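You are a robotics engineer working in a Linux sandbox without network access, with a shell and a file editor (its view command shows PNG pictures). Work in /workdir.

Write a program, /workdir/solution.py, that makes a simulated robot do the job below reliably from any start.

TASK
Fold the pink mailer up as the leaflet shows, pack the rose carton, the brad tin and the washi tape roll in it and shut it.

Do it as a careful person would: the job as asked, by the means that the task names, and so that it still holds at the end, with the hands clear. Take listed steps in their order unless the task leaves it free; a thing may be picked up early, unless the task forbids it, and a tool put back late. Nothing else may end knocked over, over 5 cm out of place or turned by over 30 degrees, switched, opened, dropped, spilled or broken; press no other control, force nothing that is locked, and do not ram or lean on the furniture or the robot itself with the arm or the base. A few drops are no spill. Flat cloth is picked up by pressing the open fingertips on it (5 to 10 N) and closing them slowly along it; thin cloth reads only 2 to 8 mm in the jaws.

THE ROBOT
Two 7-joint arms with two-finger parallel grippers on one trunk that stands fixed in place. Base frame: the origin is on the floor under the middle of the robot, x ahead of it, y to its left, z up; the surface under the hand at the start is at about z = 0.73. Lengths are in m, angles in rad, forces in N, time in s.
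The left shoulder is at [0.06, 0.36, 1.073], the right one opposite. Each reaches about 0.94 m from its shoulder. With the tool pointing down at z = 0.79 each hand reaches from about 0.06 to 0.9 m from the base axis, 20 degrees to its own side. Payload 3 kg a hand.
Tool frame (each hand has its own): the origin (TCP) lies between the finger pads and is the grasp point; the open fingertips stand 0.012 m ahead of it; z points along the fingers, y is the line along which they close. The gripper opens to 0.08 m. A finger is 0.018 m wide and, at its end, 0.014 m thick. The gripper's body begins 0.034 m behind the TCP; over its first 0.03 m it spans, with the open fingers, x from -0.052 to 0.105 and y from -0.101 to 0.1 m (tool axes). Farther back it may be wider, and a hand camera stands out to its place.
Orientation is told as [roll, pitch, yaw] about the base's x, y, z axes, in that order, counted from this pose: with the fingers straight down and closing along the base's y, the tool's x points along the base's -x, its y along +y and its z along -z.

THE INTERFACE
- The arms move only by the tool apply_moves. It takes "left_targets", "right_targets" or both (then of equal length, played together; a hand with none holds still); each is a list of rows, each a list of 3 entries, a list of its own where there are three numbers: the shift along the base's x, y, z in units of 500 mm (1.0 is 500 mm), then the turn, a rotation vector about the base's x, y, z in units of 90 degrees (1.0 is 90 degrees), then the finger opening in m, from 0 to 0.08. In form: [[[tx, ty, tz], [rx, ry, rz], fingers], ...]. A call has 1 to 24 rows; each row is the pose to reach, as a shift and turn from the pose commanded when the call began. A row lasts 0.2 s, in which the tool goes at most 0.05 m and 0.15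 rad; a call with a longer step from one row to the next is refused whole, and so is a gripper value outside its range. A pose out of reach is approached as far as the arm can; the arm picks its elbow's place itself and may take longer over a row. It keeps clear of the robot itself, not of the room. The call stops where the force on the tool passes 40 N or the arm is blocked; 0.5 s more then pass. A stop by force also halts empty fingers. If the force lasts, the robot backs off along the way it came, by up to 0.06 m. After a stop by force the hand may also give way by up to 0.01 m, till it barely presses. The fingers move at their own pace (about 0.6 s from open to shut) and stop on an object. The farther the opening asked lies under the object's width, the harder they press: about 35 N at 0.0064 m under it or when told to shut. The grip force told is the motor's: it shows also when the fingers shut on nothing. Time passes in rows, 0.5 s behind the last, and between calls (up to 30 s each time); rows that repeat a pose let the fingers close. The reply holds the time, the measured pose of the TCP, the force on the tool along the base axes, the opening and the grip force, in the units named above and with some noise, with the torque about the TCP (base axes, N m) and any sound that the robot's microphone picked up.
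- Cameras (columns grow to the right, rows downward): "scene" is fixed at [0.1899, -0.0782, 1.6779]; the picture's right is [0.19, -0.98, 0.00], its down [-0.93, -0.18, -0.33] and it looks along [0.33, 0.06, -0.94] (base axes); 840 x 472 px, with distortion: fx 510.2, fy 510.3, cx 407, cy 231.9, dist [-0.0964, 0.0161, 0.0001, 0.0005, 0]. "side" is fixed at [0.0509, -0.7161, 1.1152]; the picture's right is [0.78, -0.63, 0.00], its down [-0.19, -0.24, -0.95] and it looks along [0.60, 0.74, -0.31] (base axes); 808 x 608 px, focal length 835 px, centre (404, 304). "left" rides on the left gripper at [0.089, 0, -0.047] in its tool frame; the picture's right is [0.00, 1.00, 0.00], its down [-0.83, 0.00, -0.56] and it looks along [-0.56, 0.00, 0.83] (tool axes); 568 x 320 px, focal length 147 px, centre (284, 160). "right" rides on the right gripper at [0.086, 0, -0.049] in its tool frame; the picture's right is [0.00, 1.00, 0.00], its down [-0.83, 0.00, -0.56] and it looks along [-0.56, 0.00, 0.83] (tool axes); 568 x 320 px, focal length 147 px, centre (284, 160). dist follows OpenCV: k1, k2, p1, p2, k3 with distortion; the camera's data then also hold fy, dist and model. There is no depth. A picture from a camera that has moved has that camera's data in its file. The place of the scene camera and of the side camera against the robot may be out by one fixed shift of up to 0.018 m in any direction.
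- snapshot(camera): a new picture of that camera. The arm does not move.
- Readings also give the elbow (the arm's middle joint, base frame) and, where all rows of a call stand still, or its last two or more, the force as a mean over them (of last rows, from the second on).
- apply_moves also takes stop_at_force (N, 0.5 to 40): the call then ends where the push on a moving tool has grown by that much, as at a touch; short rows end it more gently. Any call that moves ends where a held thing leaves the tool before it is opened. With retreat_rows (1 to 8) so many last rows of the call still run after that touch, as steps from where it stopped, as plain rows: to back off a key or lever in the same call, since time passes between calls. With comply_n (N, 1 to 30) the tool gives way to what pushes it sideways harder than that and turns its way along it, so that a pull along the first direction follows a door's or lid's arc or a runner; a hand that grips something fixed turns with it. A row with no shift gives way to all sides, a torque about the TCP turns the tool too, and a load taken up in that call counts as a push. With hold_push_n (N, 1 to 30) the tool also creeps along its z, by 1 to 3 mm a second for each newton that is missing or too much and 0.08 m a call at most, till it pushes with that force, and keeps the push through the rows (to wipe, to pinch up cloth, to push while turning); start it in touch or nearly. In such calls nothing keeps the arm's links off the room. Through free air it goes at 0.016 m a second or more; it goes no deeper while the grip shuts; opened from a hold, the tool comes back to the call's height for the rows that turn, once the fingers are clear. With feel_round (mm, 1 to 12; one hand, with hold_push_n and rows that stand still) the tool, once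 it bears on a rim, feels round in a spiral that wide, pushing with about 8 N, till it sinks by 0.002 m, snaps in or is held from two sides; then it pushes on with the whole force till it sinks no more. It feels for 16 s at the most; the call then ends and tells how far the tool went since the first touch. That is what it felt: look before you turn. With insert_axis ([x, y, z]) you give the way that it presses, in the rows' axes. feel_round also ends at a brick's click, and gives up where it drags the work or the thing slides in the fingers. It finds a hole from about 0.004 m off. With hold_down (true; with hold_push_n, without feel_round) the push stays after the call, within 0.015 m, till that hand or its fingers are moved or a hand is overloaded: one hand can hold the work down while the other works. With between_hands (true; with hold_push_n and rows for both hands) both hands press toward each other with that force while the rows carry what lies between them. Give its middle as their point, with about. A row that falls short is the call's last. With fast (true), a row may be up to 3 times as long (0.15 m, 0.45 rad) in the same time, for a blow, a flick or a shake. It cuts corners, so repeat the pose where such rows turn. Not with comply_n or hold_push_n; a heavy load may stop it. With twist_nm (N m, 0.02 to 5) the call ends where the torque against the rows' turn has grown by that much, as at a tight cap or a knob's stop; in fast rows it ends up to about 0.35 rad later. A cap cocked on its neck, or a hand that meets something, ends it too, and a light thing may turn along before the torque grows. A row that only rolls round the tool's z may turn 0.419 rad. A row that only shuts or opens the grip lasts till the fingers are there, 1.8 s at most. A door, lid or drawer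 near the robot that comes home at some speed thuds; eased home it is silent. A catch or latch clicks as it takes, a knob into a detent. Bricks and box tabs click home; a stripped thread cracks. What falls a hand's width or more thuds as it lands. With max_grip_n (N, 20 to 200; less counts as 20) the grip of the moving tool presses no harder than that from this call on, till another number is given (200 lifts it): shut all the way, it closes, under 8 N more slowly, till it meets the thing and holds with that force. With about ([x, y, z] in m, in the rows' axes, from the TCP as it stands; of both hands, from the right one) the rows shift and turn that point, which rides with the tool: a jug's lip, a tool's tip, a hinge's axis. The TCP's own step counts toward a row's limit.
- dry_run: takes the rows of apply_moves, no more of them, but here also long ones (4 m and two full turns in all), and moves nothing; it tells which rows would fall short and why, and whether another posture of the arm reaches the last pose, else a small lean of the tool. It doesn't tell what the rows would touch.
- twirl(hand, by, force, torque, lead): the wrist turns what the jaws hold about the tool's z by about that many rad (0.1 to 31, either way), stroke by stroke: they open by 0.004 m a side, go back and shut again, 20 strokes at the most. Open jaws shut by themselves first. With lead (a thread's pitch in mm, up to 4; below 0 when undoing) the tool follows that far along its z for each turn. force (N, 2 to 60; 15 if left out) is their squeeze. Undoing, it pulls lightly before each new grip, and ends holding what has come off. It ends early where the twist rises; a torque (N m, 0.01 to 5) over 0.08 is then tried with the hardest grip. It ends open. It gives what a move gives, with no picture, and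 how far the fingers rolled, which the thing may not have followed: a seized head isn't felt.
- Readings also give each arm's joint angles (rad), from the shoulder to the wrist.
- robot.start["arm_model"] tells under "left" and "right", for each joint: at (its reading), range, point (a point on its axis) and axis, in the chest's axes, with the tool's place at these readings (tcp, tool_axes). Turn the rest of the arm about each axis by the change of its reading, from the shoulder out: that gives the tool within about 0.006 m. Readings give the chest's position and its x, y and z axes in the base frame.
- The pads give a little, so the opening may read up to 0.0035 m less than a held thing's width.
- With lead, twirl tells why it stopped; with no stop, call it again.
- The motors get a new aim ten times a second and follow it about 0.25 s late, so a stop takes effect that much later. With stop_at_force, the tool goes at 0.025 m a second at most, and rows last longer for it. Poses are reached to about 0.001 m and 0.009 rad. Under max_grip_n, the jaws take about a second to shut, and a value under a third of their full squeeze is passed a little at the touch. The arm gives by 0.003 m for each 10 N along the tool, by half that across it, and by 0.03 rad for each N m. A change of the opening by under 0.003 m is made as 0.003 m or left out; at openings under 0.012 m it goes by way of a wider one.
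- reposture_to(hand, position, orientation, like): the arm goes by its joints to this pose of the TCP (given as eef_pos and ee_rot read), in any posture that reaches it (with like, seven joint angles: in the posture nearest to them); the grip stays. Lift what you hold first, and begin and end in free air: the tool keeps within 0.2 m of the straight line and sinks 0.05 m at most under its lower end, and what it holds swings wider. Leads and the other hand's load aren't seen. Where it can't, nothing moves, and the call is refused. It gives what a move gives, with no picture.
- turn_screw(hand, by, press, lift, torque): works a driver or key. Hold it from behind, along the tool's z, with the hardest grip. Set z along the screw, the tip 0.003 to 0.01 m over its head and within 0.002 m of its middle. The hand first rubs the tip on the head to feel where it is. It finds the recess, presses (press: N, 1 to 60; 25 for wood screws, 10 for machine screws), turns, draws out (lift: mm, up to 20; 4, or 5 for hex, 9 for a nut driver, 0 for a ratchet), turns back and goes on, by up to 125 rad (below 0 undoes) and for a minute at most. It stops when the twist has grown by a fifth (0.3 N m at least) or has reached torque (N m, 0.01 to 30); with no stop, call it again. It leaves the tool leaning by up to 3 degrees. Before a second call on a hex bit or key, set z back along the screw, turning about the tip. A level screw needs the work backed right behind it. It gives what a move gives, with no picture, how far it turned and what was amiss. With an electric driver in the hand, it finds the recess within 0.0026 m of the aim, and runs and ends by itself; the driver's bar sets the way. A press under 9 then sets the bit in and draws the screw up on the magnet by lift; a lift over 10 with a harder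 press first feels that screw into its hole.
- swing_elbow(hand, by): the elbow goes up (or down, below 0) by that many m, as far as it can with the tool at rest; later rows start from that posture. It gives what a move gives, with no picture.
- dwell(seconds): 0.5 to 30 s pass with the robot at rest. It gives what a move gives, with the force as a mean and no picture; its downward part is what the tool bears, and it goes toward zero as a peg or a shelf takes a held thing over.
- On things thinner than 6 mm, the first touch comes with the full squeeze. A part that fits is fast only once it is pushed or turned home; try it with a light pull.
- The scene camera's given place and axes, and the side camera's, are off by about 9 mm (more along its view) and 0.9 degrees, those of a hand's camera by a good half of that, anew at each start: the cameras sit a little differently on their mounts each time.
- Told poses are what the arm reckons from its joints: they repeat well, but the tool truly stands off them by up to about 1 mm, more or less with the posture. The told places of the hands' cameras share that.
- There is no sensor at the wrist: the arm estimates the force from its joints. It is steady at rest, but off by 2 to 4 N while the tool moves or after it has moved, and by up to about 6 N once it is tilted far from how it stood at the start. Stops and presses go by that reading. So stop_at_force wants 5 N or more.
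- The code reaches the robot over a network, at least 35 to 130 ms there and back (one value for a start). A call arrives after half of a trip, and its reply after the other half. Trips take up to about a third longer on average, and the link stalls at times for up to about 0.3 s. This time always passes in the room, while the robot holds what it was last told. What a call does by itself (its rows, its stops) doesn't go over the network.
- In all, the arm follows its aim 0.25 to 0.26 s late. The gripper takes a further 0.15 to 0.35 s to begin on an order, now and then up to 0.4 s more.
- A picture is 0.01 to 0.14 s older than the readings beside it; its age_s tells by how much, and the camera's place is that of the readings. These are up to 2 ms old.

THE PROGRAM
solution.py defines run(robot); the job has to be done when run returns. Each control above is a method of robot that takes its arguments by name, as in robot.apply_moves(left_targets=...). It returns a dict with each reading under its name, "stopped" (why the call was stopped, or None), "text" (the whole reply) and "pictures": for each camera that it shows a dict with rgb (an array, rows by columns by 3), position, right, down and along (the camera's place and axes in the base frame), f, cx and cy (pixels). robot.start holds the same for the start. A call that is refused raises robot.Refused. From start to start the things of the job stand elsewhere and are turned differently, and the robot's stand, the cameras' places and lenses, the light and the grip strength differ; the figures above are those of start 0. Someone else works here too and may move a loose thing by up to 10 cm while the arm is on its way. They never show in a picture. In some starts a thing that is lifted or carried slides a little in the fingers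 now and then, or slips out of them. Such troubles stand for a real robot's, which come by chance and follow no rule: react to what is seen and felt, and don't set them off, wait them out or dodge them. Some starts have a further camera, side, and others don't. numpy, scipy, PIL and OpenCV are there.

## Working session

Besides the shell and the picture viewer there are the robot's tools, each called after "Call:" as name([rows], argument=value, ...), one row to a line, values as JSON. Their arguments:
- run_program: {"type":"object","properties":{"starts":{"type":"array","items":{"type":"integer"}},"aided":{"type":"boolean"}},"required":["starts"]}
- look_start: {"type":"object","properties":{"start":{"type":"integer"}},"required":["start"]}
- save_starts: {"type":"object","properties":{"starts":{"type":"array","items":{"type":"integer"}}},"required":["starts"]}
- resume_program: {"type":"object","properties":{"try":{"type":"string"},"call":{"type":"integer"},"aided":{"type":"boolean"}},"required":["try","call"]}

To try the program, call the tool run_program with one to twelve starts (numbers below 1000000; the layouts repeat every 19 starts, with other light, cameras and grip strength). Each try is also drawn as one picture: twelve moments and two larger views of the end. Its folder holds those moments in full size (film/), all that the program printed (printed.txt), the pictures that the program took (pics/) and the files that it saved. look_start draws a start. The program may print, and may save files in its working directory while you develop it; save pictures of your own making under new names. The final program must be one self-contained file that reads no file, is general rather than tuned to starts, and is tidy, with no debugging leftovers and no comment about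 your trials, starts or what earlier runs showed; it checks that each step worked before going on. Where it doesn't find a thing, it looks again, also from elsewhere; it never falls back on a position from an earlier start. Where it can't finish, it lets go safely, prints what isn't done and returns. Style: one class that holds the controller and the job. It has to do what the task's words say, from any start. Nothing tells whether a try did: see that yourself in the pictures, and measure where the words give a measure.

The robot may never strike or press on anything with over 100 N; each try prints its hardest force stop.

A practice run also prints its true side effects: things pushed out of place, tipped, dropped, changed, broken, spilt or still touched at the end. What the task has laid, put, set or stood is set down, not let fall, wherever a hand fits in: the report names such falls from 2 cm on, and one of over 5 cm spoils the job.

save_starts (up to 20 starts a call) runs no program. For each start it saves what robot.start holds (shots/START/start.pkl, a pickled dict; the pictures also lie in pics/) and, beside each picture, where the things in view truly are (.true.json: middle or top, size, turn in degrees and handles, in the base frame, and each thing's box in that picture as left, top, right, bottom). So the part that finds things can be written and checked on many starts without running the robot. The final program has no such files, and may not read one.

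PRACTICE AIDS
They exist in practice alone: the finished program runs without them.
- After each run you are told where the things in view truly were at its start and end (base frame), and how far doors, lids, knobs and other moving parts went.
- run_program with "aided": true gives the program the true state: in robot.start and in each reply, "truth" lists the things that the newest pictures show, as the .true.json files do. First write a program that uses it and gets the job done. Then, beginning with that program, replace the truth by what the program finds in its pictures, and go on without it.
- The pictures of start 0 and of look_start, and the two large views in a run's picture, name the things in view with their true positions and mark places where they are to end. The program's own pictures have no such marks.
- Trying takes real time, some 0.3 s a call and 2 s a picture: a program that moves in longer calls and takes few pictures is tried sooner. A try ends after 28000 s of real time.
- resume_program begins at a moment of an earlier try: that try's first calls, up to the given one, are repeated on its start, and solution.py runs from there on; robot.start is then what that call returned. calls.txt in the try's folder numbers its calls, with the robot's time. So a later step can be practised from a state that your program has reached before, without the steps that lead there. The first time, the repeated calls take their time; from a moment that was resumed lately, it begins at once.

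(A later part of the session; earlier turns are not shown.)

```bash
cd /workdir; cat src/5_fold.py
```

```text
    # ------------------------------------------------------------------ moves that several steps share

    def stand_back(self, *hands):
        """Take free hands up and out to where their cameras see the whole mailer."""
        low = {hand: self.aim[hand] for hand in hands if self.aim[hand][0][2] < 160}
        if low:
            self.move({hand: [shifted(pose, x=max(380 - pose[0][0], 0), z=165 - pose[0][2])]
                       for hand, pose in low.items()}, leeway=100)
        for hand in hands:
            self.swing_to(hand, self.vantage(hand, (max(self.box[0], 400), self.box[1])), 40)

    def pin_down(self, hand, pose, newtons, side=1):
        """Set the fingertips down at a pose and press."""
        unloaded = self.force(hand)[2]
        self.go(hand, settling(pose, newtons / 10), side, step=30)
        if not self.press_down(hand, unloaded + newtons, 10):
            raise RuntimeError('the fingertips found nothing to press on')

    def feel_table(self, poses):
        """Touch down at world poses beside the blank. Tells for each hand how much higher than reckoned it lands."""
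        self.move({hand: settling(pose, 1.2) for hand, pose in poses.items()}, step=30)
        heights = {hand: self.measured(hand)[0][2] - pose[0][2] for hand, pose in poses.items()}
        if max(heights.values()) > 2.4:
            raise RuntimeError('a fingertip came down on something')
        return {hand: max(height, .2) for hand, height in heights.items()}

    def meet_edge(self, hand, pose, way):
        """Creep along the table against the card's edge, expected at a pose, and correct the box's place by it."""
        way = rz(self.box[2]) @ way
        goal = self.world(pose)
        self.move({hand: [shifted(goal, *(-distance * way)) for distance in (7, 5, 4)]}, step=2)
        if not self.creep(hand, .5 * way, 8 - self.force(hand) @ way, 18):
            raise RuntimeError('the finger did not meet the edge of the card')
        self.box[:2] += (self.aim[hand][0] - goal[0])[:2]

    def let_up(self, hand):
        self.pressing = None
        self.relax(hand)
        self.lift(hand, 12, step=4)

    def pinch(self, hand, pose, side=1):
        """Close the jaws on card in steps, and make sure that it is between them."""
        self.go(hand, jaws(pose, *np.arange(pose[2] - 13, 5, -13), 0, 0, 0), side)
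        if not 1.5 < self.measured(hand)[2] < 6:
            raise RuntimeError('the jaws did not close on the card')

    @staticmethod
    def front_grip(angle, opening=0):
        """The grip near the front wall's end that leaves the box's right side free."""
        return on_panel('front', {'front': angle}, (-55, -94.5, CARD / 2)), rx(90 - angle) @ ry(-28) @ DOWN, opening

    def move_holder(self, poses, **options):
        self.move({SIDES[-self.holder]: [self.world(pose, self.holder, self.grip_box) for pose in poses]}, **options)

    def lean_front(self, angle):
        self.move_holder([self.front_grip(a) for a in sweep(self.grip_angle, angle, 4)])
        self.folds['front'] = self.grip_angle = angle

    def hold_front(self, side):
        """Take the front wall with the hand that does not work on this side."""
        hand = SIDES[-side]
        if self.holder == side and self.measured(hand)[2] > 1.5:
            return
        if self.holder:
            self.stand_back(self.release_front())
        above = drawn_back(self.front_grip(self.folds['front'], 40), 70)
        self.swing_to(hand, self.world(shifted(above, z=20), side), 55)
        self.look('front')
        grip = self.front_grip(self.folds['front'], 40)
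        self.go(hand, [drawn_back(grip, 70), grip], side, step=25)
        self.pinch(hand, grip, side)
        self.holder, self.grip_box, self.grip_angle = side, self.box.copy(), self.folds['front']

    def release_front(self):
        """Let go of the front wall where it will rest, and tell which hand is free now."""
        if not any(self.latched(side) for side in SIDES):
            self.lean_front(80)
        grip = self.front_grip(self.grip_angle, 30)
        self.move_holder([grip] * 3 + [shifted(grip, y=-15, z=55), (vec(-130, -60, 190), DOWN, 30)], step=30)
        hand, self.holder = SIDES[-self.holder], None
        return hand

    def carry(self, spot, yaw=-90):
        """Slide the mailer by its front wall to a spot, the free hand keeping it in view."""
        start, held, worker = self.box.copy(), self.grip_box.copy(), SIDES[self.holder]
        way = vec(*(spot - start[:2]), wrap(yaw - start[2]))
        if np.abs(way).max() > 4:
            paths = {hand: [] for hand in HANDS}
            for share in sweep(0, 1, 1 / max(np.hypot(*way[:2]) / 25, abs(way[2]) / 5)):
                self.box = start + share * way
                self.grip_box = self.box + rz(share * way[2]) @ (held - start)
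                paths[SIDES[-self.holder]].append(self.world(self.front_grip(self.grip_angle), self.holder, self.grip_box))
                paths[worker].append(self.vantage(worker, self.box))
            self.move(paths)
        self.move_holder([shifted(self.front_grip(self.grip_angle), z=-3)], step=2)
        self.look()
        if self.measured(SIDES[-self.holder])[2] < 1.5:
            raise RuntimeError('the front wall slipped out of the jaws')

    def present(self, side, angle, room):
        """Hold the mailer, its front wall at this angle, where a hand has so much room beside this side."""
        self.hold_front(side)
        self.lean_front(angle)
        other = 215 if self.folds[f'{SIDES[-side]} outer'] < 30 else 200
        left, right = (other, room) if side > 0 else (room, other)
        self.carry(self.free_spot((495, -60), 75, 110, left, right, nearest=490))

    # ------------------------------------------------------------------ folding

    def blank_spot(self):
        return vec(*self.free_spot((485, -60), 95, 230, 180, 375), self.box[2] + wrap(-150 - self.box[2]) - 30)

    def blank_in_place(self):
        return np.all(np.abs(self.box - self.blank_spot()) < (15, 10, 7))

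    def turn_blank(self):
        """Set a fingertip of each hand in a corner of the blank and slide it round, till its lid lies to the right."""
        def in_corner(side, gap, height, share=0):
            point = 134 + gap, ends[side] * (63 + gap), table[hands[side]] + height
            return self.world(touching(point, rz(180) @ DOWN, (0, 0, 12), 0), side, self.box + share * (goal - self.box))

        def drive(*stops, **options):
            self.move({hand: [in_corner(side, *stop) for stop in stops] for side, hand in hands.items()}, **options)

        way = self.blank_spot() - self.box
        way /= np.ceil(max(abs(way[2]), 1) / 80)
        goal = self.box + way
        halfway = goal[2] - way[2] / 2
        hands = {side: SIDES[side if sin(halfway) < 0 else -side] for side in SIDES}
        ends = {side: -np.sign((way @ rz(halfway))[1] + side * 134 * np.radians(way[2])) for side in SIDES}
        table = dict.fromkeys(HANDS, 0)
        self.stand_back(*HANDS)
        drive((9, 75), leeway=60)
        self.look()
        table = self.feel_table({hand: in_corner(side, 9, 0) for side, hand in hands.items()})
        drive((9, 1.3), (4, 1.3), *[(1.5, 1.3, share) for share in [0] + sweep(0, 1, .05)], step=9, turn_step=4)
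        drive((5, 5, 1), (7, 30, 1), step=20)
        self.box = goal
        self.stand_back(*HANDS)
        self.look(stray=32)

    def raise_front(self):
        """Lift the front wall's edge by friction, get a finger behind it and bend it well past upright."""
        def by_edge(out, up):
            return touching((45, -51.5 - out, up), rx(-1) @ rz(180) @ DOWN, (0, -29, 12), 30)

        def by_face(out, up, tilt=0):
            return touching((35, -51.5 - out, up), rx(tilt) @ rz(90) @ DOWN, (-9, 0, 12), 30)

        def pushing(angle):
            tilt = interp(angle, (25, 60, 90, 140), (0, 15, 22, 22))
            return by_face(*chain_end([52.5], [angle], tilt, interp(angle, (15, 65, 140), (9, 10, 7))), tilt)

        def hold():
            return touching((-15, 29, CARD), rx(-17) @ rz(-90) @ DOWN, (8, 0, 11.5), 80)

        self.swing_to('left', self.world(by_edge(90, 130)), 35)
        self.swing_to('right', self.world(shifted(hold(), y=30, z=120)))
        self.look('front')
        self.pin_down('right', hold(), 17)
        if self.folds['front'] < 12:
            self.go('left', [by_edge(70, 120)])
            low = self.feel_table({'left': self.world(by_edge(59, 0))})['left'] + .3
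            self.meet_edge('left', by_edge(50.5, low), vec(0, 1, 0))
            arc = [by_edge(*chain_end([50.5], [angle], 0)) for angle in sweep(0, 52, 3)]
            self.go('left', arc + [by_edge(48, 47), by_edge(70, 50)])
        self.go('left', [by_face(75, 50), by_face(62, 20)])
        self.go('left', [by_face(58, 5), pushing(15)], step=4)
        self.go('left', [pushing(angle) for angle in sweep(15, 153, 4) + [153] * 3 + sweep(153, 60, 8)] + [by_face(50, 130)])
        self.let_up('right')
        self.folds.update({'front': 77, 'left front ear': -10, 'right front ear': -10})
        self.stand_back(*HANDS)
        self.look('front')

    def raise_back(self):
        """Prop the lid up from its far end, then take it by a wing and bend the back wall well past upright."""
        def by_edge(out, up):
            return touching((20, 51.5 + out, up), DOWN, (0, -14, 12), 0)

        def by_face(out, up, tilt=0):
            return touching((20, 51.5 + out, up), rx(-tilt) @ rz(-90) @ DOWN, (-9, 0, 12), 20)

        def propping(angle):
            lid, tilt = interp(angle, (0, 10, 20, 40, 70), (6, 16, 25, 38, 54)), interp(angle, (0, 12), (0, 28))
            return by_face(*chain_end(LID_CHAIN, (angle, lid, lid / 4), tilt, interp(angle, (0, 20), (14, 16)),
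                                      interp(angle, (0, 10, 25), (2, 1, 0))), tilt)

        def by_wing(back, lid, opening=0):
            axes, shift = panel_frames({'back': back, 'lid': lid})['lid']
            return axes @ vec(-93, 170, CARD / 2) + shift, axes @ rz(35) @ rx(90) @ rz(180), opening

        hold = touching((25, -27, CARD), rx(17) @ rz(90) @ DOWN, (8, 0, 11.5), 80)
        self.swing_to('right', self.world(by_edge(205, 170)))
        self.swing_to('left', self.world(shifted(hold, y=-30, z=130)))
        self.look()
        self.pin_down('left', hold, 17)
        if on_panel('tuck', self.folds, (0, 250, 0))[2] < 9:
            low = self.feel_table({'right': self.world(by_edge(205, 0))})['right'] + .3
            self.meet_edge('right', by_edge(196.6, low), vec(0, -1, 0))
            self.go('right', [by_edge(*chain_end(LID_CHAIN, (a, 1.15 * a, .35 * a), 0, 0, interp(a, (10, 22), (2, 5))))
                              for a in sweep(0, 12, 1) + sweep(12, 22, 2) + sweep(22, 5, 3)])
            self.go('right', [by_edge(215, 35), by_edge(215, 150)], step=20)
            self.folds['lid'] = 8
            self.move({'right': [self.vantage('right', self.world((vec(0, 70, 0), DOWN, 0))[0])]})
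            self.look('lid')
            if on_panel('tuck', self.folds, (0, 250, 0))[2] < 9:
                raise RuntimeError('the end of the lid did not come up')
        if self.folds['back'] < 20 or self.folds['back'] + self.folds['lid'] < 35:
            self.go('right', [by_face(215, 150), by_face(207, 25)])
            self.go('right', [by_face(205, 6), by_face(204, 2.5), by_face(196.5, 2.5)], step=4)
            self.go('right', [propping(angle) for angle in sweep(0, 12, 1) + sweep(12, 65, 2)])
            self.go('right', [by_face(40, 182, 28), by_face(110, 190, 28)], step=30)
            self.folds.update(back=31, lid=18)
        back, lid = self.folds['back'], self.folds['lid']
        self.swing_to('right', self.world(shifted(drawn_back(by_wing(back, lid + 8, 80), 90), z=20)))
        self.go('right', [drawn_back(by_wing(back, lid + 5, 80), 50), by_wing(back, lid + 3, 80)], step=20)
        self.pinch('right', by_wing(back, lid + 3, 80))
        self.go('right', [by_wing(a, interp(a, (back, max(back + 1, 70), 90, 145), (lid + 3, min(lid, 10), -10, -100)))
                          for a in sweep(back, 145, 3) + [145] * 2] + [by_wing(145, lid) for lid in sweep(-100, -70, 6)])
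        self.let_up('left')
        self.go('left', [shifted(hold, y=-10, z=45), shifted(hold, y=-130, z=110)])
        self.go('right', [by_wing(a, -70) for a in sweep(145, 164, 3) + [164] * 3])
        self.go('right', [by_wing(a, interp(a, (83, 164), (-40, -70))) for a in sweep(164, 83, 5)])
        self.go('right', jaws(by_wing(83, -40), 50, 50, 50) + [drawn_back(by_wing(83, -40, 50), 90)])
        self.folds.update({'back': 79, 'lid': -46, 'left back ear': -14, 'right back ear': -14})
        self.lift('right', 50)
        self.stand_back(*HANDS)
        self.look('back', 'lid')

    def fold_ears(self, side):
        """Sweep this side's two ears in, well past square."""
        def bearing(axes, normal, half, reach):
            facing = np.clip(4 * normal @ axes, -1, 1)
            return 9 * facing[0], half + reach * facing[1], 12

        def at_back(angle, gap=0):
            wall = interp(angle, (-20, 20, 90, 160), (self.folds['back'], 87, 86, 84))
            frame, shift = panel_frames({'back': wall, 'right back ear': angle})['right back ear']
            spot = vec(interp(angle, (0, 60), (116, 114)), interp(angle, (45, 110), (77.5, 70)), -gap)
            opening = interp(angle, (15, 45, 90), (60, 36, 24))
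            axes = (ry(interp(angle, (45, 110), (0, 12))) @ rz(interp(angle, (15, 75, 135), (0, -75, -85)))
                    @ ry(interp(angle, (0, 30, 75, 110, 150), (30, 28, 12, 10, 16))) @ rz(180) @ DOWN)
            return touching(frame @ spot + shift, axes, bearing(axes, frame[:, 2], -opening / 2 - 7, 7), opening)

        def at_front(angle, gap=0):
            frame, shift = panel_frames({'front': 88, 'right front ear': angle})['right front ear']
            axes = ry(interp(angle, (90, 160), (15, 22))) @ rz(100) @ DOWN
            return touching(frame @ vec(113, -77.5, -gap) + shift, axes, bearing(axes, frame[:, 2], 0, 14), 0)

        hand = SIDES[side]
        self.present(side, 88, 290)
        behind = at_back(-20, 12)
        self.swing_to(hand, self.world(shifted(behind, x=50, z=100), side), 40)
        self.go(hand, [shifted(behind, x=50, z=21), behind, at_back(-20)], side, step=15)
        self.go(hand, [at_back(angle) for angle in sweep(-20, 170, 6) + [170] * 3 + sweep(170, 75, 10)], side)
        self.go(hand, [shifted(at_back(75, 6), z=70), shifted(at_front(-20, 6), z=70), at_front(-20, 6)], side, step=25)
        self.go(hand, [at_front(angle) for angle in sweep(-20, 171, 6) + [171] * 3 + sweep(171, 75, 10)], side)
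        self.folds.update({f'{hand} front ear': 86, f'{hand} back ear': 86, 'back': 76})
        self.stand_back(hand)
        self.look(f'{hand} front ear', f'{hand} back ear', 'back')

    def raise_side(self, side):
        """Tip the mailer a little, slip a slanting pad under this side and push its outer wall upright."""
        def ramp(x, z):
            return touching((x, -20, z), ry(42) @ rz(90) @ DOWN, (0, -40, 12), 80)

        def pushing(angle):
            out, up = chain_end(SIDE_CHAIN, (angle, interp(angle, (7, 35), (8, 22)), 0), 42, interp(angle, (20, 50), (10, 16)))
            return ramp(83.2 + out, up)

        hand = SIDES[side]
        self.present(side, 88, 285 if side < 0 else 345)
        self.swing_to(hand, self.world(ramp(215, 110), side), 35)
        grip, pivot = self.front_grip(88), vec(-83.2, 0, 0)
        self.move_holder([(pivot + ry(-7) @ (grip[0] - pivot), ry(-7) @ grip[1], 0)], turn_step=1.7)
        self.go(hand, [ramp(212, 40)], side, step=30)
        self.go(hand, [ramp(208, 18), ramp(185, 18)], side, step=8)
        self.move_holder([grip, shifted(grip, z=-4)], step=3, turn_step=1.7)
        self.go(hand, [pushing(angle) for angle in sweep(7, 91, 4) + [80, 65, 50, 40]], side)
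        self.go(hand, [shifted(pushing(40), x=50), shifted(pushing(40), x=105, z=10)], side)
        self.move_holder([grip])
        self.folds[f'{hand} outer'] = 44
        self.stand_back(hand)
        self.look(f'{hand} outer', f'{hand} top')

    def square_walls(self, side):
        """Press the fingertips on the corners of the far ears and draw both walls upright by them."""
        def corner(angle):
            return 51.5 + 51 * cos(angle) - 22 * sin(angle), CARD / 2 + 51 * sin(angle) + 22 * cos(angle)

        def drawing(share, down):
            front, back = (corner(interp(share, (0, .65), (min(self.folds[name], 84), 90))) for name in ('front', 'back'))
            point = -81, (back[0] - front[0]) / 2, (front[1] + back[1]) / 2 - down
            return touching(point, ry(-20) @ DOWN, (0, 0, 12), min(80, front[0] + back[0] - 7) - max(0, share - .65) * 36)

        hand = SIDES[-side]
        self.swing_to(hand, self.world(drawing(0, -80), side))
        self.look('front', 'back', stray=0)
        self.pin_down(hand, drawing(0, 0), 18, side)
        down = self.world(drawing(0, 0), side)[0][2] - self.aim[hand][0][2]
        self.go(hand, [drawing(share, down) for share in sweep(0, 1, .07)], side)
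        self.move({hand: jaws(self.aim[hand], *[self.aim[hand][2] + 3] * 7)}, hold_push_n=16, hold_down=True)
        self.pressing = hand

    def roll_side_in(self, side):
        """Roll this side's inner wall over the ears, between the two fingers, till its tab sits in the floor."""
        def straddling(x, z, tilt, opening, reach=0):
            return touching((x, -15, z), ry(tilt) @ rz(90) @ DOWN, (0, opening / 2 + reach, 12), opening)

        def lifting(angle, gap=0):
            bend, tilt = interp(angle, (25, 45, 80, 90), (10, 14, 50, 82)), interp(angle, (25, 60), (22, 36))
            out, up = chain_end(SIDE_CHAIN, (angle, .75 * bend, .25 * bend), tilt, 10)
            return straddling(83.2 + out + gap, up, tilt, interp(angle, (25, 60), (20, 52)), 14)

        def tucking(heading):
            clearing = np.degrees(np.arccos(np.clip(
                (54 * cos(270 - heading) + 1.5 * sin(270 - heading) - 51.6) / 6.8, -1, 1)))
            top = min(interp(heading, (180, 228), (66, 98)), clearing)
            out, up = chain_end((53, 6.8, 39), (90, top, heading - 90 - top))
            tilt = interp(heading, (180, 215, 248), (36, 18, 0))
            return straddling(83.2 + out, up, tilt, (1.5 - out) / cos(tilt))

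        def seat():
            """Press with the palm. The jaws only guide the wall: if they gripped it, they would bear the push."""
            for _ in range(26):
                push = self.force(hand)[2] - unloaded
                if push > (19 if self.clicked else 28):
                    break
                if not self.clicked and (self.measured(hand)[2] > 11.2 or self.reading[f'{hand}_grasp_force'] > 10):
                    self.lift(hand, max(push, 0) / 3)
                    self.move({hand: jaws(self.aim[hand], 15, 15, 10.4, 10.4, 10.4)})
                else:
                    self.lift(hand, -2 if push < 8 else -1)
            self.lift(hand, 8, step=3)

        hand, first = SIDES[side], not self.latched(-side)
        self.present(side, 88, 285 if side < 0 else 345)
        if sum(self.folds[f'{hand} {part}'] for part in ('outer', 'top', 'inner')) < 100:
            self.swing_to(hand, self.world(shifted(lifting(30, 20), z=60), side), 35)
            self.go(hand, [lifting(30, 20)] + [lifting(angle) for angle in [30] + sweep(30, 90, 4.5)], side)
        else:
            self.swing_to(hand, self.world(shifted(tucking(176), x=60, z=100), side), 35)
            self.go(hand, [shifted(tucking(176), x=x, z=z) for x, z in ((55, 10), (30, 10), (10, 6))], side, step=15)
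        self.go(hand, [tucking(heading) for heading in (176, 178, 180, 180)], side, step=10)
        if first:
            self.folds.update({f'{hand} outer': 91, f'{hand} top': 68, f'{hand} inner': 20,
                               f'{hand} front ear': 95, f'{hand} back ear': 95})
            self.release_front()
            self.square_walls(side)
        unloaded, self.clicked = self.force(hand)[2], False
        self.go(hand, [tucking(heading) for heading in sweep(180, 248, 4) + sweep(248, 270, 2) + [270] * 2], side)
        seat()
        self.move({hand: jaws(self.aim[hand], 22, 30, 30 if self.clicked else 55)})
        self.lift(hand, 60, step=20)
        if first:
            self.let_up(SIDES[-side])
            self.stand_back(SIDES[-side])
        else:
            self.move_holder([self.front_grip(self.grip_angle)])
        if not self.clicked:
            raise RuntimeError('the tab did not click home')
        self.locked.add(side)
        self.folds.update({name: 90 for name in self.folds if name.startswith(hand) and 'wing' not in name})
        self.folds.update({'front': 89, 'back': 88})
        self.stand_back(hand)
        self.look('lid')
```

```bash
cd /workdir; cat src/4_things.py src/6_shut.py src/7_run.py
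```

```text
    # ------------------------------------------------------------------ finding the three things

    def spot_things(self, view, middle, size, floor, names=tuple(THINGS)):
        """The places and headings of those of the things that a picture shows standing at this height."""
        cell, half = 1.5, 25
        rgb, seen, grid = self.from_above(view, 'rgb', middle, (size, size), cell, floor + 20.5)
        colour = np.log(rgb + 8)
        warm, cool, light = colour[..., 0] - colour[..., 1], colour[..., 2] - colour[..., 1], colour.mean(2)
        slopes = [cv2.Sobel(cv2.GaussianBlur(colour, (0, 0), .7), -1, *order) / 8 for order in ((1, 0), (0, 1))]
        inside = cv2.erode(seen.astype(np.uint8), np.ones((5, 5)))
        x, y = np.meshgrid(*[cell * np.arange(-half, half + 1)] * 2)
        radius, bearing = np.hypot(x, y), np.degrees(np.arctan2(y, x))

        def edges(heading):
            strength = np.linalg.norm(slopes[0] * cos(heading) + slopes[1] * sin(heading), axis=2)
            return inside * strength / (strength + .08)

        def mean_under(image, shape):
            return cv2.filter2D(image.astype(np.float32), -1, (shape / shape.sum()).astype(np.float32),
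                                borderType=cv2.BORDER_CONSTANT)

        def line(distance):
            return np.exp(-.5 * distance ** 2)

        ring = np.mean([mean_under(edges(heading), line(radius - 22) * (np.abs(wrap(bearing - heading, 180)) < 11.25))
                        for heading in np.arange(0, 180, 22.5)], 0)
        purple = seen & (cool > .12) & (cool > .7 * warm) & (warm > -.05)
        plain = seen & (np.abs(warm) < .17) & (cool < .12) & (cool > -.3)
        bright = plain * np.clip((light - np.median(light[seen])) / .3 + .8, 0, 1)
        scores = {'washi tape roll': [(0, ring * mean_under(purple, line(radius - 19.5)))],
                  'brad tin': [(0, ring * mean_under(plain, radius < 19))], 'rose carton': []}
        for yaw in range(0, 180, 5):
            along, across = np.abs(x * cos(yaw) + y * sin(yaw)), np.abs(y * cos(yaw) - x * sin(yaw))
            outline = (mean_under(edges(yaw), line(along - 27) * (across < 19))
                       + mean_under(edges(yaw + 90), line(across - 20) * (along < 26))) / 2
            border = (along < 25) & (across < 18) & ((along > 21) | (across > 14))
            scores['rose carton'].append((yaw, outline * mean_under(bright, border)))
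        found, free = {}, np.ones(seen.shape)
        for name in ('washi tape roll', 'rose carton', 'brad tin'):
            yaw, score = max(scores[name], key=lambda pair: (pair[1] * free).max())
            score = score * free
            if score.max() > .25:
                place = grid[np.unravel_index(score.argmax(), score.shape)]
                distance = np.linalg.norm(grid - place, axis=2)
                peak = np.clip(score - .85 * score.max(), 0, None) * (distance < 4)
                found[name] = vec(*np.tensordot(peak, grid[..., :2], 2) / peak.sum(), yaw)
                free = free * (distance > 34)
        return {name: place for name, place in found.items() if name in names}

    # ------------------------------------------------------------------ packing

    def in_box(self, place):
        return (rz(-self.box[2]) @ (vec(*place[:2], 0) - vec(*self.box[:2], 0)))[:2]

    def overlook(self, place, height):
        """Put the left hand's camera straight over a place, and take a picture."""
        axes = rx(-12) @ rz(-90) @ DOWN
        self.swing_to('left', touching((place[0], place[1] + 30, height), axes, (89, 0, -47), 80), 35)
        return self.picture('left')

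    def find_thing(self, name):
        """Look for a thing on the board, then all round the mailer."""
        places = [] if self.board is None else [self.board]
        places += [self.box[:2] + offset for offset in ((0, 280), (0, 120), (120, 280), (-80, 400))]
        for place in places:
            found = self.spot_things(self.overlook(place, 290), place, 480, 6)
            if name in found and np.abs(self.in_box(found[name])).max() > 75:
                return found[name]
        raise RuntimeError(f'the {name} was not found')

    def pack(self, name, over, goal, offset, tilt):
        """Lift a thing into the free part of the box, and slide it along the floor to its place."""
        axes = rx(tilt) @ rz(90) @ DOWN

        def holding(place, height, opening=0):
            return touching((place[0], place[1] + offset, height), axes, (0, 0, 12), opening)

        def frame(place):
            return vec(*place[:2], self.box[2] + (wrap(place[2] + 90 - self.box[2], 180) if 'carton' in name else 0))

        place = self.find_thing(name)
        self.swing_to('left', self.world(holding((0, 0), 110, 65), box=frame(place)), 25)
        place = self.spot_things(self.picture('left'), place, 150, 6).get(name)
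        if place is None:
            raise RuntimeError(f'the {name} is no longer where it was')
        grasp = self.world(holding((0, 0), 17.5, 65), box=frame(place))
        self.move({'left': [shifted(grasp, z=90), shifted(grasp, z=30)]})
        self.move({'left': [grasp]}, step=10)
        self.move({'left': jaws(grasp, 0, 0)}, max_grip_n=20)
        self.lift('left', 85, step=30)
        self.go('left', [holding(over, 100)], step=30)
        self.look()
        if self.measured('left')[2] < 30:
            raise RuntimeError(f'the {name} is not in the jaws')
        self.go('left', [holding(over, 100), holding(over, 30)], step=25)
        self.go('left', [holding(over, 17), holding(goal, 16.5), holding(goal, 15.2)], step=4)
        loose = holding(goal, 15.2, THINGS[name][1] + 4)
        self.go('left', [loose] * 3 + [shifted(loose, z=85)], step=20)
        if 'carton' in name:
            self.go('left', [holding((22, 26), 60), holding((22, 26), 15)], step=20)
            self.go('left', [holding((-4.5, 26), 15)], step=5)
            self.go('left', [holding((6, 26), 15), holding((6, 26), 100)], step=30)
        self.move({'left': [self.aim['left']]}, max_grip_n=200)
        self.check_contents()

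    def check_contents(self):
        view = self.overlook(self.box[:2] - (15, 0), 230)
        self.look()
        self.contents = {name: self.in_box(place) for name, place in self.spot_things(view, self.box, 200, CARD).items()
                         if np.all(np.abs(self.in_box(place)) < (60, 36))}

    def packed(self, name):
        return name in self.contents

    # ------------------------------------------------------------------ shutting

    @staticmethod
    def on_lid(angle, pose):
        """A pose given from the middle of the lid's crease, with y along the lid and z off its inner face."""
        axes, shift = panel_frames({'back': 90.5, 'lid': angle - .5})['lid']
        return axes @ (pose[0] + vec(0, 104.4, CARD / 2)) + shift, axes @ pose[1], pose[2]

    def fold_flaps(self):
        """Crease the tuck so that it stays springy, and squeeze both wings flat so that they stay square."""
        slanted, straight = rz(-66) @ rx(90), rx(90)

        def by_wing(angle, opening=0):
            return vec(72, 0, 0) + ry(-angle) @ vec(31, 62, 0), ry(-angle) @ slanted, opening

        def by_tuck(angle, opening=0):
            return vec(20, 99.6, 0) + rx(angle) @ vec(0, 38, 0), rx(angle) @ straight, opening

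        def over_wing(x, z, opening):
            return touching((x, 62, z), slanted, (-8.7, opening / 2, 11.7), opening)

        def at_edge(angle, gap=0):
            return over_wing(73.5 + 42 * cos(angle) + gap, 42 * sin(angle) - interp(angle, (47, 90), (5, 10)), 46)

        def go(side, lid, poses, **options):
            self.go(SIDES[side], [self.on_lid(lid, pose) for pose in poses], side, **options)

        def both(left, right, **options):
            self.move({'left': [self.world(self.on_lid(*pair), -1) for pair in left],
                       'right': [self.world(self.on_lid(*pair)) for pair in right]}, **options)

        def flatten_wing(side):
            go(side, -35, [by_wing(a) for a in sweep(0, 75, 9) + [62, 49, 36]] + jaws(by_wing(36), 15, 25, 25)
               + [drawn_back(by_wing(36, 25), 36), at_edge(35, 22)], step=20)
            go(side, -35, [at_edge(35, 3)] + [at_edge(a) for a in [35] + sweep(35, 94, 7)], step=8)
            go(side, -35, [over_wing(*place) for place in ((62, 30, 40), (54, 26, 32), (46, 20, 24), (42, 14, 17), (42, 8, 10))]
               + jaws(over_wing(42, 6.5, 8), 0, 0, 0), step=5)

        lid = max(self.folds['lid'], -37)
        self.swing_to('left', self.world(self.on_lid(lid, drawn_back(by_wing(0, 50), 70)), -1))
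        go(-1, lid, [by_wing(0, 50)], step=20)
        self.pinch('left', self.on_lid(lid, by_wing(0, 50)), -1)
        go(-1, -15, [by_wing(0)])
        self.swing_to('right', self.world(self.on_lid(-15, drawn_back(by_tuck(0, 40), 60))))
        go(1, -15, [by_tuck(0, 40)], step=20)
        self.pinch('right', self.on_lid(-15, by_tuck(0, 40)))
        bends = [(interp(a, (0, 84), (-15, -40)), a) for a in sweep(0, 84, 8) + [70, 56, 42]]
        both([(lid, by_wing(0)) for lid, _ in bends], [(lid, by_tuck(a)) for lid, a in bends])
        clear = drawn_back(by_tuck(42, 25), 40)
        go(1, bends[-1][0], jaws(by_tuck(42), 15, 25, 25) + [clear, shifted(clear, x=100)], step=25)
        go(-1, -35, [by_wing(0)])
        self.swing_to('right', self.world(self.on_lid(-35, drawn_back(by_wing(0, 40), 70))))
        go(1, -35, [by_wing(0, 40)], step=20)
        self.pinch('right', self.on_lid(-35, by_wing(0, 40)))
        flatten_wing(1)
        flatten_wing(-1)
        away = [(-35, over_wing(42, opening - 3, opening)) for opening in (20, 30, 42, 56)]
        away += [(-35, over_wing(100, 53, 56)), (-35, over_wing(160, 53, 56))]
        both(away, away, step=14)
        self.folds.update({'lid': -35, 'tuck': 38, 'left wing': 97, 'right wing': 97})
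        self.stand_back(*HANDS)
        self.look('lid', 'tuck', 'left wing', 'right wing')

    def shut_lid(self):
        """With the box pinned, swing the lid over, pinch the tuck in behind the front wall and press the lid home."""
        def pin(height, x=79):
            return touching((x, -17, height), ry(78) @ DOWN, (-8.7, 0, 11.7), 38)

        def shoving(lid, along=0, gap=0, x=-45):
            axes = rx(90 + interp(lid, (-32, 0, 46), (-8, -38, -86)))
            return self.on_lid(lid, touching((x, along + interp(lid, (-32, 0), (94, 84)), -1.5 - gap), axes, (0, 14, 12), 0))

        def astride(lid, opening, slant, along=68):
            return self.on_lid(lid, touching((-45, along, -1.5), rx(90 + slant), (0, -opening / 2, 12), opening))

        def wedging(lid, tuck):
            span = vec(31.6 + 29 * cos(tuck) + 1.5 * sin(tuck), 29 * sin(tuck) - 1.5 * cos(tuck) + 1.5)
            return astride(lid, np.hypot(*span), -np.degrees(np.arctan2(*span)))

        lid = self.folds['lid']
        self.swing_to('right', self.world(shoving(lid, 8, 10, 170)))
        self.swing_to('left', self.world(pin(110, 140), -1), 40)
        self.look()
        self.pin_down('left', pin(56), 15, -1)
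        self.go('right', [shoving(lid, 8, 10), shoving(lid, 0, 8)], step=30)
        self.go('right', [shoving(angle) for angle in [lid] + sweep(lid, 46, 5.3)])
        self.go('right', [astride(46, 0, -92, 70), astride(46, 30, -94, 69), astride(46, 58, -92), astride(46, 60, -82),
                          wedging(46, 36)])
        self.go('right', [wedging(interp(tuck, (38, 116), (46, 54)), tuck) for tuck in [38] + sweep(38, 116, 5)])
        self.go('right', [wedging(angle, interp(angle, (65, 70), (116, 108))) for angle in sweep(54, 70, 1.8)])
        self.go('right', [astride(71, 44, -44), astride(72, 50, -56), astride(74, 50, -72), astride(75, 50, -84)])
        self.go('left', [pin(58)], -1, step=4)
        self.go('left', [pin(62, 110)], -1, step=10)
        self.go('right', [astride(76, 48, -96), astride(78, 30, -98), astride(80, 12, -96), astride(84, 12, -93),
                          shifted(astride(90, 12, -90), z=4)])
        self.press_down('right', self.force('right')[2] + 15, 20, step=2)
        self.let_up('right')
        self.go('left', [pin(130, 160)], -1)
        self.folds.update({'lid': 90, 'tuck': 89})
        self.stand_back(*HANDS)
        self.look('lid')

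    # ------------------------------------------------------------------ the job

    def let_go(self):
        """Take the load off both hands, open them and draw them away from the mailer."""
        last = self.pressing or (self.holder and SIDES[-self.holder])
        self.holder = self.pressing = None
        self.relax(*HANDS)
        for hand in sorted(HANDS, key=lambda hand: hand == last):
            pose = drawn_back(self.aim[hand], 3)[:2] + (min(self.measured(hand)[2] + 36, 80),)
            with suppress(RuntimeError):
                self.move({hand: [pose] * 4 + [drawn_back(pose, 50)]}, step=10, leeway=100, max_grip_n=200)

    def recover(self):
        self.let_go()
        self.stand_back(*HANDS)
        creased = {name for name, angle in self.folds.items() if abs(angle) > 3} | {'front', 'back', 'lid'}
        self.look(*(name for name in self.folds if name in creased and not self.fixed(name)), stray=32)

    def ensure(self, what, done, step, *arguments):
        """Repeat a step till the cameras show that it is done."""
        upset = False
        for _ in range(ATTEMPTS):
            try:
                if upset:
                    self.recover()
                    upset = False
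                if not done():
                    step(*arguments)
                if done():
                    return
            except RuntimeError as trouble:
                print(f'{what}: {trouble}')
                upset = True
        raise RuntimeError(f'could not {what}')

    def bent(self, least, *names):
        return lambda: all(self.folds[name] > least for name in names)

    def fold_box(self):
        self.ensure('turn the blank', self.blank_in_place, self.turn_blank)
        self.ensure('raise the front wall', self.bent(60, 'front'), self.raise_front)
        self.ensure('raise the back wall', self.bent(60, 'back'), self.raise_back)
        for side in (1, -1):
            ears = f'{SIDES[side]} front ear', f'{SIDES[side]} back ear'
            self.ensure(f'fold the {SIDES[side]} ears in', self.bent(55, *ears), self.fold_ears, side)
        for side in (-1, 1):
            self.ensure(f'raise the {SIDES[side]} wall', self.bent(30, f'{SIDES[side]} outer'), self.raise_side, side)
        for side in (1, -1):
            self.ensure(f'roll the {SIDES[side]} wall in', lambda: self.latched(side), self.roll_side_in, side)

    def fill_box(self):
        self.hold_front(-1)
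        self.carry(self.free_spot((480, -60), 70, 185, 200, 260, nearest=465))
        self.stand_back(self.release_front())
        for name, *way in (('rose carton', (-21, 14), (-23, 20), -8, 8), ('brad tin', (22, 16), (23, 26), -3, 8),
                           ('washi tape roll', (4, -23), (5, -14), -5, 0)):
            self.ensure(f'pack the {name}', lambda: self.packed(name), self.pack, name, *way)

    def shut_box(self):
        self.ensure('fold the flaps', self.bent(80, 'left wing', 'right wing'), self.fold_flaps)
        self.ensure('shut the lid', self.bent(85, 'lid'), self.shut_lid)

    def run(self):
        try:
            self.find_blank()
            self.fold_box()
            self.fill_box()
            self.shut_box()
        except RuntimeError as trouble:
            print(f'Not done: {trouble}')
            self.let_go()
        else:
            print('The mailer is folded, packed and shut.')


def run(robot):
    MailerPacker(robot).run()
```

```bash
cd /workdir; cat src/3_vision.py
```

```text
    # ------------------------------------------------------------------ pictures

    def picture(self, camera):
        """A new picture, with its camera's place, colour maps, and a mask of what the hands leave in view."""
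        shot = self.robot.snapshot(camera=camera)['pictures'][camera]
        rgb = cv2.GaussianBlur(shot['rgb'].astype(np.float32), (0, 0), .7)
        red, green, blue = np.log(rgb + 8).transpose(2, 0, 1)
        view = {
            'camera': camera, 'rgb': rgb, 'warm': red - green, 'cool': blue - green,
            'place': (vec(*shot['position']) - vec(0, 0, TABLE_HEIGHT)) * 1000,
            'axes': np.array([shot['right'], shot['down'], shot['along']], float),
            'focal': vec(shot['f'], shot.get('fy', shot['f'])), 'middle': vec(shot['cx'], shot['cy']) - .5,
            'lens': shot.get('dist'), 'hands': {hand: self.measured(hand) for hand in HANDS},
        }
        pinkness = np.minimum(view['warm'], .75 * view['warm'] + 2.5 * view['cool'])
        view['pink'] = np.clip((pinkness + .02) / .16, 0, 1) * (view['cool'] < .1 + .5 * view['warm'])
        view['rosy'] = rgb @ np.float32([1, -2.5, 1.5])
        view['open'] = self.hand_mask(view)
        return view

    def camera_pose(self, view, mounts=None):
        correction = (mounts or self.mounts)[view['camera']]
        axes = Rotation.from_rotvec(correction[3:], degrees=True).as_matrix() @ view['axes']
        return view['place'] + correction[:3] @ view['axes'], axes

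    def project(self, view, points, mounts=None):
        """The pixels of world points, and their depths."""
        place, axes = self.camera_pose(view, mounts)
        local = (points - place) @ axes.T
        flat = local[..., :2] / np.maximum(local[..., 2:], 1)
        if view['lens'] is not None:
            k1, k2, _, _, k3 = view['lens']
            square = np.minimum((flat ** 2).sum(-1, keepdims=True), 1.5)
            flat = flat * (1 + k1 * square + k2 * square ** 2 + k3 * square ** 3)
        return view['middle'] + view['focal'] * flat, local[..., 2]

    @staticmethod
    def sample(image, pixels):
        pixels = np.clip(pixels, -1e4, 1e4).astype(np.float32)
        return cv2.remap(image, pixels[..., 0], pixels[..., 1], cv2.INTER_LINEAR)

    def hand_mask(self, view):
        mask = np.ones(view['pink'].shape, np.float32)
        for hand, (place, axes, opening) in view['hands'].items():
            blocks = [((-34, -105, -100), (34, 105, -31))]
            for sign in (-1, 1):
                blocks += [((-12, sign * (opening / 2 - 3), -12), (12, sign * (opening / 2 + 20), 15)),
                           ((-14, sign * (opening / 2 - 3), -34), (14, sign * (opening / 2 + 30), -8))]
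            if hand != view['camera']:
                blocks += [((-58, -55, -330), (55, 55, -56)), ((30, -22, -92), (115, 22, -36))]
            for low, high in blocks:
                points = np.stack(np.meshgrid(*np.linspace(low, high, 5).T), -1).reshape(-1, 3)
                pixels, depth = self.project(view, points @ axes.T + place)
                if (depth > 15).sum() > 2:
                    cv2.fillConvexPoly(mask, cv2.convexHull(pixels[depth > 15].astype(np.int32)), 0)
        return mask

    def from_above(self, view, key, middle, size, cell, height=0.):
        """One of a picture's maps on a level plane (rows along y, columns along x), and where it is seen."""
        xs, ys = (middle[i] + cell * np.arange(-int(size[i] / 2 / cell), int(size[i] / 2 / cell) + 1) for i in (0, 1))
        grid = np.dstack([*np.meshgrid(xs, ys), np.full((len(ys), len(xs)), height)])
        pixels, depth = self.project(view, grid)
        return self.sample(view[key], pixels), (self.sample(view['open'], pixels) > .99) & (depth > 20), grid

    def vantage(self, hand, middle, apart=125, height=200, turn=0):
        """A pose from which a hand's camera looks in at a place from that hand's side."""
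        sign = 1 if hand == 'left' else -1
        heading = rz(sign * (90 + turn))
        place = vec(middle[0], middle[1] + sign * apart, height) + heading @ vec(50, 0, 0)
        return place, heading @ ry(13) @ rz(180) @ DOWN, 80

    # ------------------------------------------------------------------ the mailer's model in pictures

    @staticmethod
    def sample_pattern():
        """A map of the flat blank by panel number, and points along the panels' rims with their outward normals."""
        pattern, rim = np.zeros((600, 600), np.uint8), []
        for number, (_, _, _, outline) in enumerate(PANELS.values()):
            corners = np.array(outline, float)
            cv2.fillPoly(pattern, [np.round(corners + 300).astype(np.int32)], number + 1)
            way = np.sign(cv2.contourArea(corners.astype(np.float32), True))
            for start, end in zip(corners, np.roll(corners, -1, 0)):
                length = np.linalg.norm(end - start)
                normal, count = way * vec(end[1] - start[1], start[0] - end[0]) / length, int(length / 5) + 1
                rim += [(number, *(start + (end - start) * (i + .5) / count), *normal) for i in range(count)]
        rim = np.array(rim)
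        numbers = rim[:, 0].astype(int)
        beyond = np.round(rim[:, 1:3] + 1.4 * rim[:, 3:5] + 300).astype(int)
        names = list(PANELS)
        joined = [other > 0 and (PANELS[names[own]][0] == names[other - 1] or PANELS[names[other - 1]][0] == names[own])
                  for own, other in zip(numbers, pattern[beyond[:, 1], beyond[:, 0]])]
        return pattern, {'panel': numbers, 'point': np.c_[rim[:, 1:3], np.full(len(rim), CARD / 2)],
                         'normal': np.c_[rim[:, 3:5], np.zeros(len(rim))], 'crease': np.array(joined)}

    @staticmethod
    def placed_panels(box, folds):
        frames, heading = panel_frames(folds).values(), rz(box[2])
        return (np.array([heading @ axes for axes, _ in frames]),
                np.array([heading @ shift for _, shift in frames]) + vec(box[0], box[1], 0))

    def silhouette(self, view, panels, shrink=1):
        numbers = self.rim['panel']
        points = np.einsum('nij,nj->ni', panels[0][numbers], self.rim['point']) + panels[1][numbers]
        pixels, depth = self.project(view, points)
        pixels = (np.clip((pixels + .5) / shrink - .5, -2000, 2000) * 8).astype(np.int32)
        mask = np.zeros([size // shrink for size in view['pink'].shape], np.uint8)
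        for number in range(len(PANELS)):
            outline = pixels[(numbers == number) & (depth > 10)]
            if len(outline) > 2:
                cv2.fillPoly(mask, [outline], 1, shift=3)
        return mask

    def search_shape(self, views, loose, stray):
        """Bring the model's silhouette over the pink of the pictures, by trying shifts and fold angles."""
        votes = [cv2.resize((2 * view['pink'] - 1) * view['open'], None, fx=.5, fy=.5, interpolation=cv2.INTER_AREA)
                 for view in views]
        expected = dict(self.folds)

        def score(box, folds):
            panels = self.placed_panels(box, folds)
            cover = sum(vote[self.silhouette(view, panels, 2) > 0].sum() for view, vote in zip(views, votes))
            return cover - sum(.6 * abs(folds[name] - expected[name]) for name in loose)

        if stray > 32:
            shifts = [vec(x, y, turn) for x in range(-120, 121, 24) for y in range(-120, 121, 24)
                      for turn in range(-45, 46, 15)]
            self.box = self.box + max(shifts, key=lambda shift: score(self.box + shift, self.folds))
        best = score(self.box, self.folds)
        for size in [size for size in (32, 16, 8, 4, 2) if size <= stray] or [0]:
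            for _ in range(8 if size else 0):
                trials = [self.box + sign * size * step for step in np.diag([1, 1, .4]) for sign in (-1, 1)]
                scores = [score(box, self.folds) for box in trials]
                if max(scores) <= best:
                    break
                best, self.box = max(scores), trials[int(np.argmax(scores))]
            for name in loose if size <= 8 else ():
                angles = self.folds[name] + vec(-7, -3, 3, 7)
                if size in (8, 0) or size == stray:
                    angles = np.r_[angles, np.arange(-60 if name == 'lid' else 0, 116, 8)]
                for angle in angles:
                    trial = score(self.box, {**self.folds, name: angle})
                    if trial > best:
                        best, self.folds[name] = trial, angle

    def visible_rim(self, view, panels):
        """The rim points at which a picture should change from pink to something else."""
        numbers, eye = self.rim['panel'], self.camera_pose(view)[0]
        eyes = np.einsum('nji,nj->ni', panels[0], eye - panels[1])
        sight = eyes[numbers] - self.rim['point']
        sight /= np.linalg.norm(sight, axis=1, keepdims=True)
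        facing = np.sign(sight[:, 2:]) * vec(0, 0, 1)
        toward = (sight * self.rim['normal']).sum(1, keepdims=True)
        round_fold = self.rim['normal'] * np.abs(sight[:, 2:]) - facing * toward
        round_fold /= np.linalg.norm(round_fold, axis=1, keepdims=True) + 1e-9
        local = self.rim['point'] + CARD / 2 * np.where(self.rim['crease'][:, None], round_fold, facing)

        def placed(points):
            return np.einsum('nij,nj->ni', panels[0][numbers], points) + panels[1][numbers]

        points = placed(local)
        pixels, depth = self.project(view, points)
        tangent = self.project(view, placed(local + np.cross(vec(0, 0, 1), self.rim['normal'])))[0] - pixels
        outward = self.project(view, placed(local + self.rim['normal']))[0] - pixels
        normal = tangent[:, ::-1] * (1, -1) / (np.linalg.norm(tangent, axis=1, keepdims=True) + 1e-9)
        normal *= np.sign((normal * outward).sum(1, keepdims=True))
        seen = (depth > 25) & (np.abs(sight[:, 2]) > .12)
        for offset in (-4, 4):
            seen &= self.sample(view['open'], (pixels + offset * normal)[None])[0] > .99
        for number, (axes, shift, own_eye) in enumerate(zip(*panels, eyes)):
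            ray = (points - shift) @ axes - own_eye
            share = (CARD / 2 - own_eye[2]) / np.where(np.abs(ray[:, 2]) < 1e-6, 1e-6, ray[:, 2])
            cells = np.clip(own_eye[:2] + share[:, None] * ray[:, :2] + 300.5, 0, 599).astype(int)
            seen &= ~((numbers != number) & (share > 0) & ((1 - share) * depth > 2.5)
                      & (self.pattern[cells[:, 1], cells[:, 0]] == number + 1))
        mask = self.silhouette(view, panels)
        outline = self.sample(mask, (pixels + 3 * normal)[None])[0] == 0
        cut_face = ~self.rim['crease'] & (toward[:, 0] * CARD * view['focal'][0] > 1.2 * depth)
        keep = np.flatnonzero(seen & (outline | cut_face))
        return {'index': keep, 'local': local[keep], 'pixel': pixels[keep], 'normal': normal[keep],
                'weight': np.where(outline[keep], 1, .4)}

    def match_rim(self, view, panels, reach):
        """The visible rim points, each with the nearby place where the pink of the picture ends."""
        rim = self.visible_rim(view, panels)
        if not len(rim['index']):
            return None
        steps = np.arange(-reach - 2, reach + 2.1, .5)
        lines = rim['pixel'][:, None] + steps[:, None] * rim['normal'][:, None]
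        along = rim['normal'][:, None, ::-1] * (1, -1)
        pink, rosy = (np.mean([self.sample(view[key], lines + i * along) for i in (-1, 0, 1)], 0)
                      for key in ('pink', 'rosy'))
        drop = pink[:, :-8] - np.minimum(pink[:, 8:], pink[:, 6:-2])
        slope = rosy[:, 2:-6] - rosy[:, 6:-2]
        merit = np.clip(drop - .3, 0, .5) * np.clip(slope, 0, None) * np.exp(-.5 * (steps[4:-4] / reach) ** 2)
        best, each = np.clip(merit.argmax(1), 1, merit.shape[1] - 2), np.arange(len(merit))
        before, peak, after = (slope[each, best + i] for i in (-1, 0, 1))
        fine = np.clip((after - before) / np.maximum(2 * (2 * peak - before - after), 1e-3), -1.5, 1.5)
        rim['found'] = rim['pixel'] + (steps[4:-4][best] + .5 * fine)[:, None] * rim['normal']
        rim['matched'] = merit[each, best] > .5
        return rim

    def fit_model(self, views, slack, cameras=(), reaches=(8, 5, 3, 2, 2)):
        """Fit the mailer's place, the folds named in slack and these cameras' mounts to the edges in pictures.

        Tells what share of the model's outline was found."""
        names = list(slack)

        def unpack(values):
            mounts = dict(zip(cameras, values[3 + len(names):].reshape(-1, 6)))
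            return values[:3], {**self.folds, **dict(zip(names, values[3:]))}, {**self.mounts, **mounts}

        def misses(values):
            box, folds, mounts = unpack(values)
            axes, shifts = self.placed_panels(box, folds)
            parts = []
            for view, rim in matches:
                numbers = self.rim['panel'][rim['index']]
                points = np.einsum('nij,nj->ni', axes[numbers], rim['local']) + shifts[numbers]
                parts.append(((self.project(view, points, mounts)[0] - rim['found']) * rim['normal']).sum(1))
            return np.concatenate(parts)

        values = np.concatenate([self.box, [self.folds[name] for name in names], *(self.mounts[c] for c in cameras)])
        prior = np.r_[values[:3 + len(names)], np.zeros(6 * len(cameras))]
        spread = np.r_[5, 5, 3, list(slack.values()), [6, 6, 6, .7, .7, .7] * len(cameras)]
        for reach in reaches:
            panels = self.placed_panels(self.box, self.folds)
            matches = [(view, rim) for view in views for rim in [self.match_rim(view, panels, reach)] if rim]
            if not matches:
                return 0.
            weight, matched = (np.concatenate([rim[key] for _, rim in matches]) for key in ('weight', 'matched'))
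            miss = misses(values)
            jacobian = np.array([(misses(values + .05 * unit) - miss) / .05 for unit in np.eye(len(values))]).T
            change = np.zeros(len(values))
            for cut in reach * vec(1.5, 1, .8, .7):
                trust = .5 * weight * matched * np.clip(1 - ((miss + jacobian @ change) / cut) ** 2, 0, 1) ** 2
                change = -np.linalg.solve((jacobian.T * trust) @ jacobian + np.diag(spread ** -2.),
                                          (jacobian.T * trust) @ miss + (values - prior) / spread ** 2)
            values = values + change
            self.box, self.folds, self.mounts = unpack(values)
        return np.average(matched & (np.abs(miss + jacobian @ change) < 1.2), weights=weight)

    def look(self, *loose, stray=8):
        """Measure the mailer with both hands' cameras. The folds named may be far from what is expected."""
        views = [self.picture(hand) for hand in HANDS]
        box, folds, fits = self.box, self.folds, []
        for reach in (stray, 32, 120):
            self.box, self.folds = box.copy(), dict(folds)
            self.search_shape(views, loose, reach)
            fits.append((self.fit_model(views, self.slack(loose)) - .05 * len(fits), self.box, self.folds))
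            if fits[-1][0] > .68:
                break
        match, self.box, self.folds = max(fits, key=lambda fit: fit[0])
        if match < .5:
            self.box, self.folds = box, folds
            raise RuntimeError('the mailer is not seen as expected')

    def slack(self, loose):
        """How far each fold may be off: little while it is still flat or is locked in the box."""
        return {name: 10 if name in loose else 1 if self.fixed(name) or abs(angle) < 3 else 4
                for name, angle in self.folds.items()}

    def fixed(self, name):
        """Whether a latched side holds this fold square."""
        return any(name in ('front', 'back') or name.startswith(SIDES[side]) and 'wing' not in name
                   for side in self.locked)

    def latched(self, side):
        return side in self.locked

    # ------------------------------------------------------------------ finding the blank and the free table

    def footprint(self, yaw, cell):
        half = int(290 / cell)
        mask = np.zeros((2 * half + 1, 2 * half + 1), np.float32)
        for _, _, _, outline in PANELS.values():
            corners = np.array(outline) @ rz(yaw)[:2, :2].T / cell + half
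            cv2.fillPoly(mask, [np.round(corners).astype(np.int32)], 1)
        return mask

    def match_blank(self, views):
        """The place of the flat blank in these pictures, or None."""
        layers = [self.from_above(view, 'pink', (550, -50), (900, 1400), 8, CARD) for view in views]
        pink, grid = np.max([layer * seen for layer, seen, _ in layers], 0), layers[0][2]
        best, box = .55, None
        for yaw in range(-270, 90, 5):
            shape = self.footprint(yaw, 8)
            kernel = (2 * shape - cv2.dilate(shape, np.ones((7, 7)))) / shape.sum()
            _, score, _, (column, row) = cv2.minMaxLoc(cv2.filter2D(pink, -1, kernel, borderType=cv2.BORDER_CONSTANT))
            if score > best:
                best, box = score, vec(*grid[row, column, :2], yaw)
        return box

    def find_blank(self):
        """Find the flat blank, and learn from pictures of it how the hands' cameras truly sit."""
        self.move({hand: [(vec(480, -300 * side, 300), DOWN, 80)] for side, hand in SIDES.items()})
        for middle in ((470, -130), (430, -250), (500, 0), (470, -130)):
            for hand in HANDS:
                self.swing_to(hand, self.vantage(hand, middle, 170, 300), 40)
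            views = [self.picture(camera) for camera in HANDS + ('scene',)]
            self.box = self.match_blank(views)
            if self.box is None:
                continue
            middle = self.world((vec(0, 45, 0), DOWN, 0))[0]
            middle[0] = np.clip(middle[0], 450, 540)
            for turn in (65, 0, -65):
                self.move({hand: [self.vantage(hand, middle, 130, 220, turn)] for hand in HANDS})
                views += [self.picture(hand) for hand in HANDS]
            self.mounts = {camera: np.zeros(6) for camera in self.mounts}
            self.search_shape(views[3:], (), 16)
            if self.fit_model(views, {}, tuple(self.mounts), (12, 8, 8, 5, 3, 2, 2)) > .75:
                self.map_table(views)
                return
        raise RuntimeError('the flat mailer was not found')

    def map_table(self, views):
        """Mark what is not bare table, by the vote of several pictures, and find the board with the things on it."""
        against, total, green = 0, 0, 0
        for view in views:
            warm, seen, grid = self.from_above(view, 'warm', (550, -100), (800, 1500), 5)
            cool, light = (self.from_above(view, key, (550, -100), (800, 1500), 5)[0] for key in ('cool', 'rgb'))
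            local = np.clip((grid - vec(*self.box[:2], 0)) @ rz(self.box[2]) + 300, 0, 599).astype(int)
            blank, around = (cv2.dilate(self.pattern, np.ones((size, size)))[local[..., 1], local[..., 0]] > 0
                             for size in (25, 70))
            table, light = around & ~blank & seen, light.sum(2)
            if table.sum() < 100:
                continue
            warm, cool = warm - np.median(warm[table]), cool - np.median(cool[table])
            other = (np.hypot(warm, cool) > .16) | (light < .35 * np.median(light[table]))
            against, total, green = against + (other & seen & ~blank), total + seen, green + (seen & (warm < -.2))
        self.obstacles = cv2.medianBlur((against > .55 * total).astype(np.uint8), 3), grid
        count, _, stats, middles = cv2.connectedComponentsWithStats((green > .5 * total).astype(np.uint8))
        if count > 1:
            self.board = grid[0, 0, :2] + 5 * middles[1 + stats[1:, cv2.CC_STAT_AREA].argmax()]

    def free_spot(self, wish, near, far, left, right, nearest=440):
        """The place closest to the wish that has so much bare table before, behind, left and right of it."""
        blocked, grid = self.obstacles
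        kernel = np.ones(((left + right) // 5 + 1, (near + far) // 5 + 1), np.float32)
        crowding = cv2.filter2D(blocked.astype(np.float32), -1, kernel, anchor=(near // 5, right // 5))
        offset = grid[..., :2] - wish
        cost = 4 * crowding + np.hypot(2 * offset[..., 0], offset[..., 1])
        cost[(np.abs(grid[..., 1] - self.box[1]) > 300) | (grid[..., 0] < nearest)] = np.inf
        return grid[np.unravel_index(cost.argmin(), cost.shape)][:2]
```

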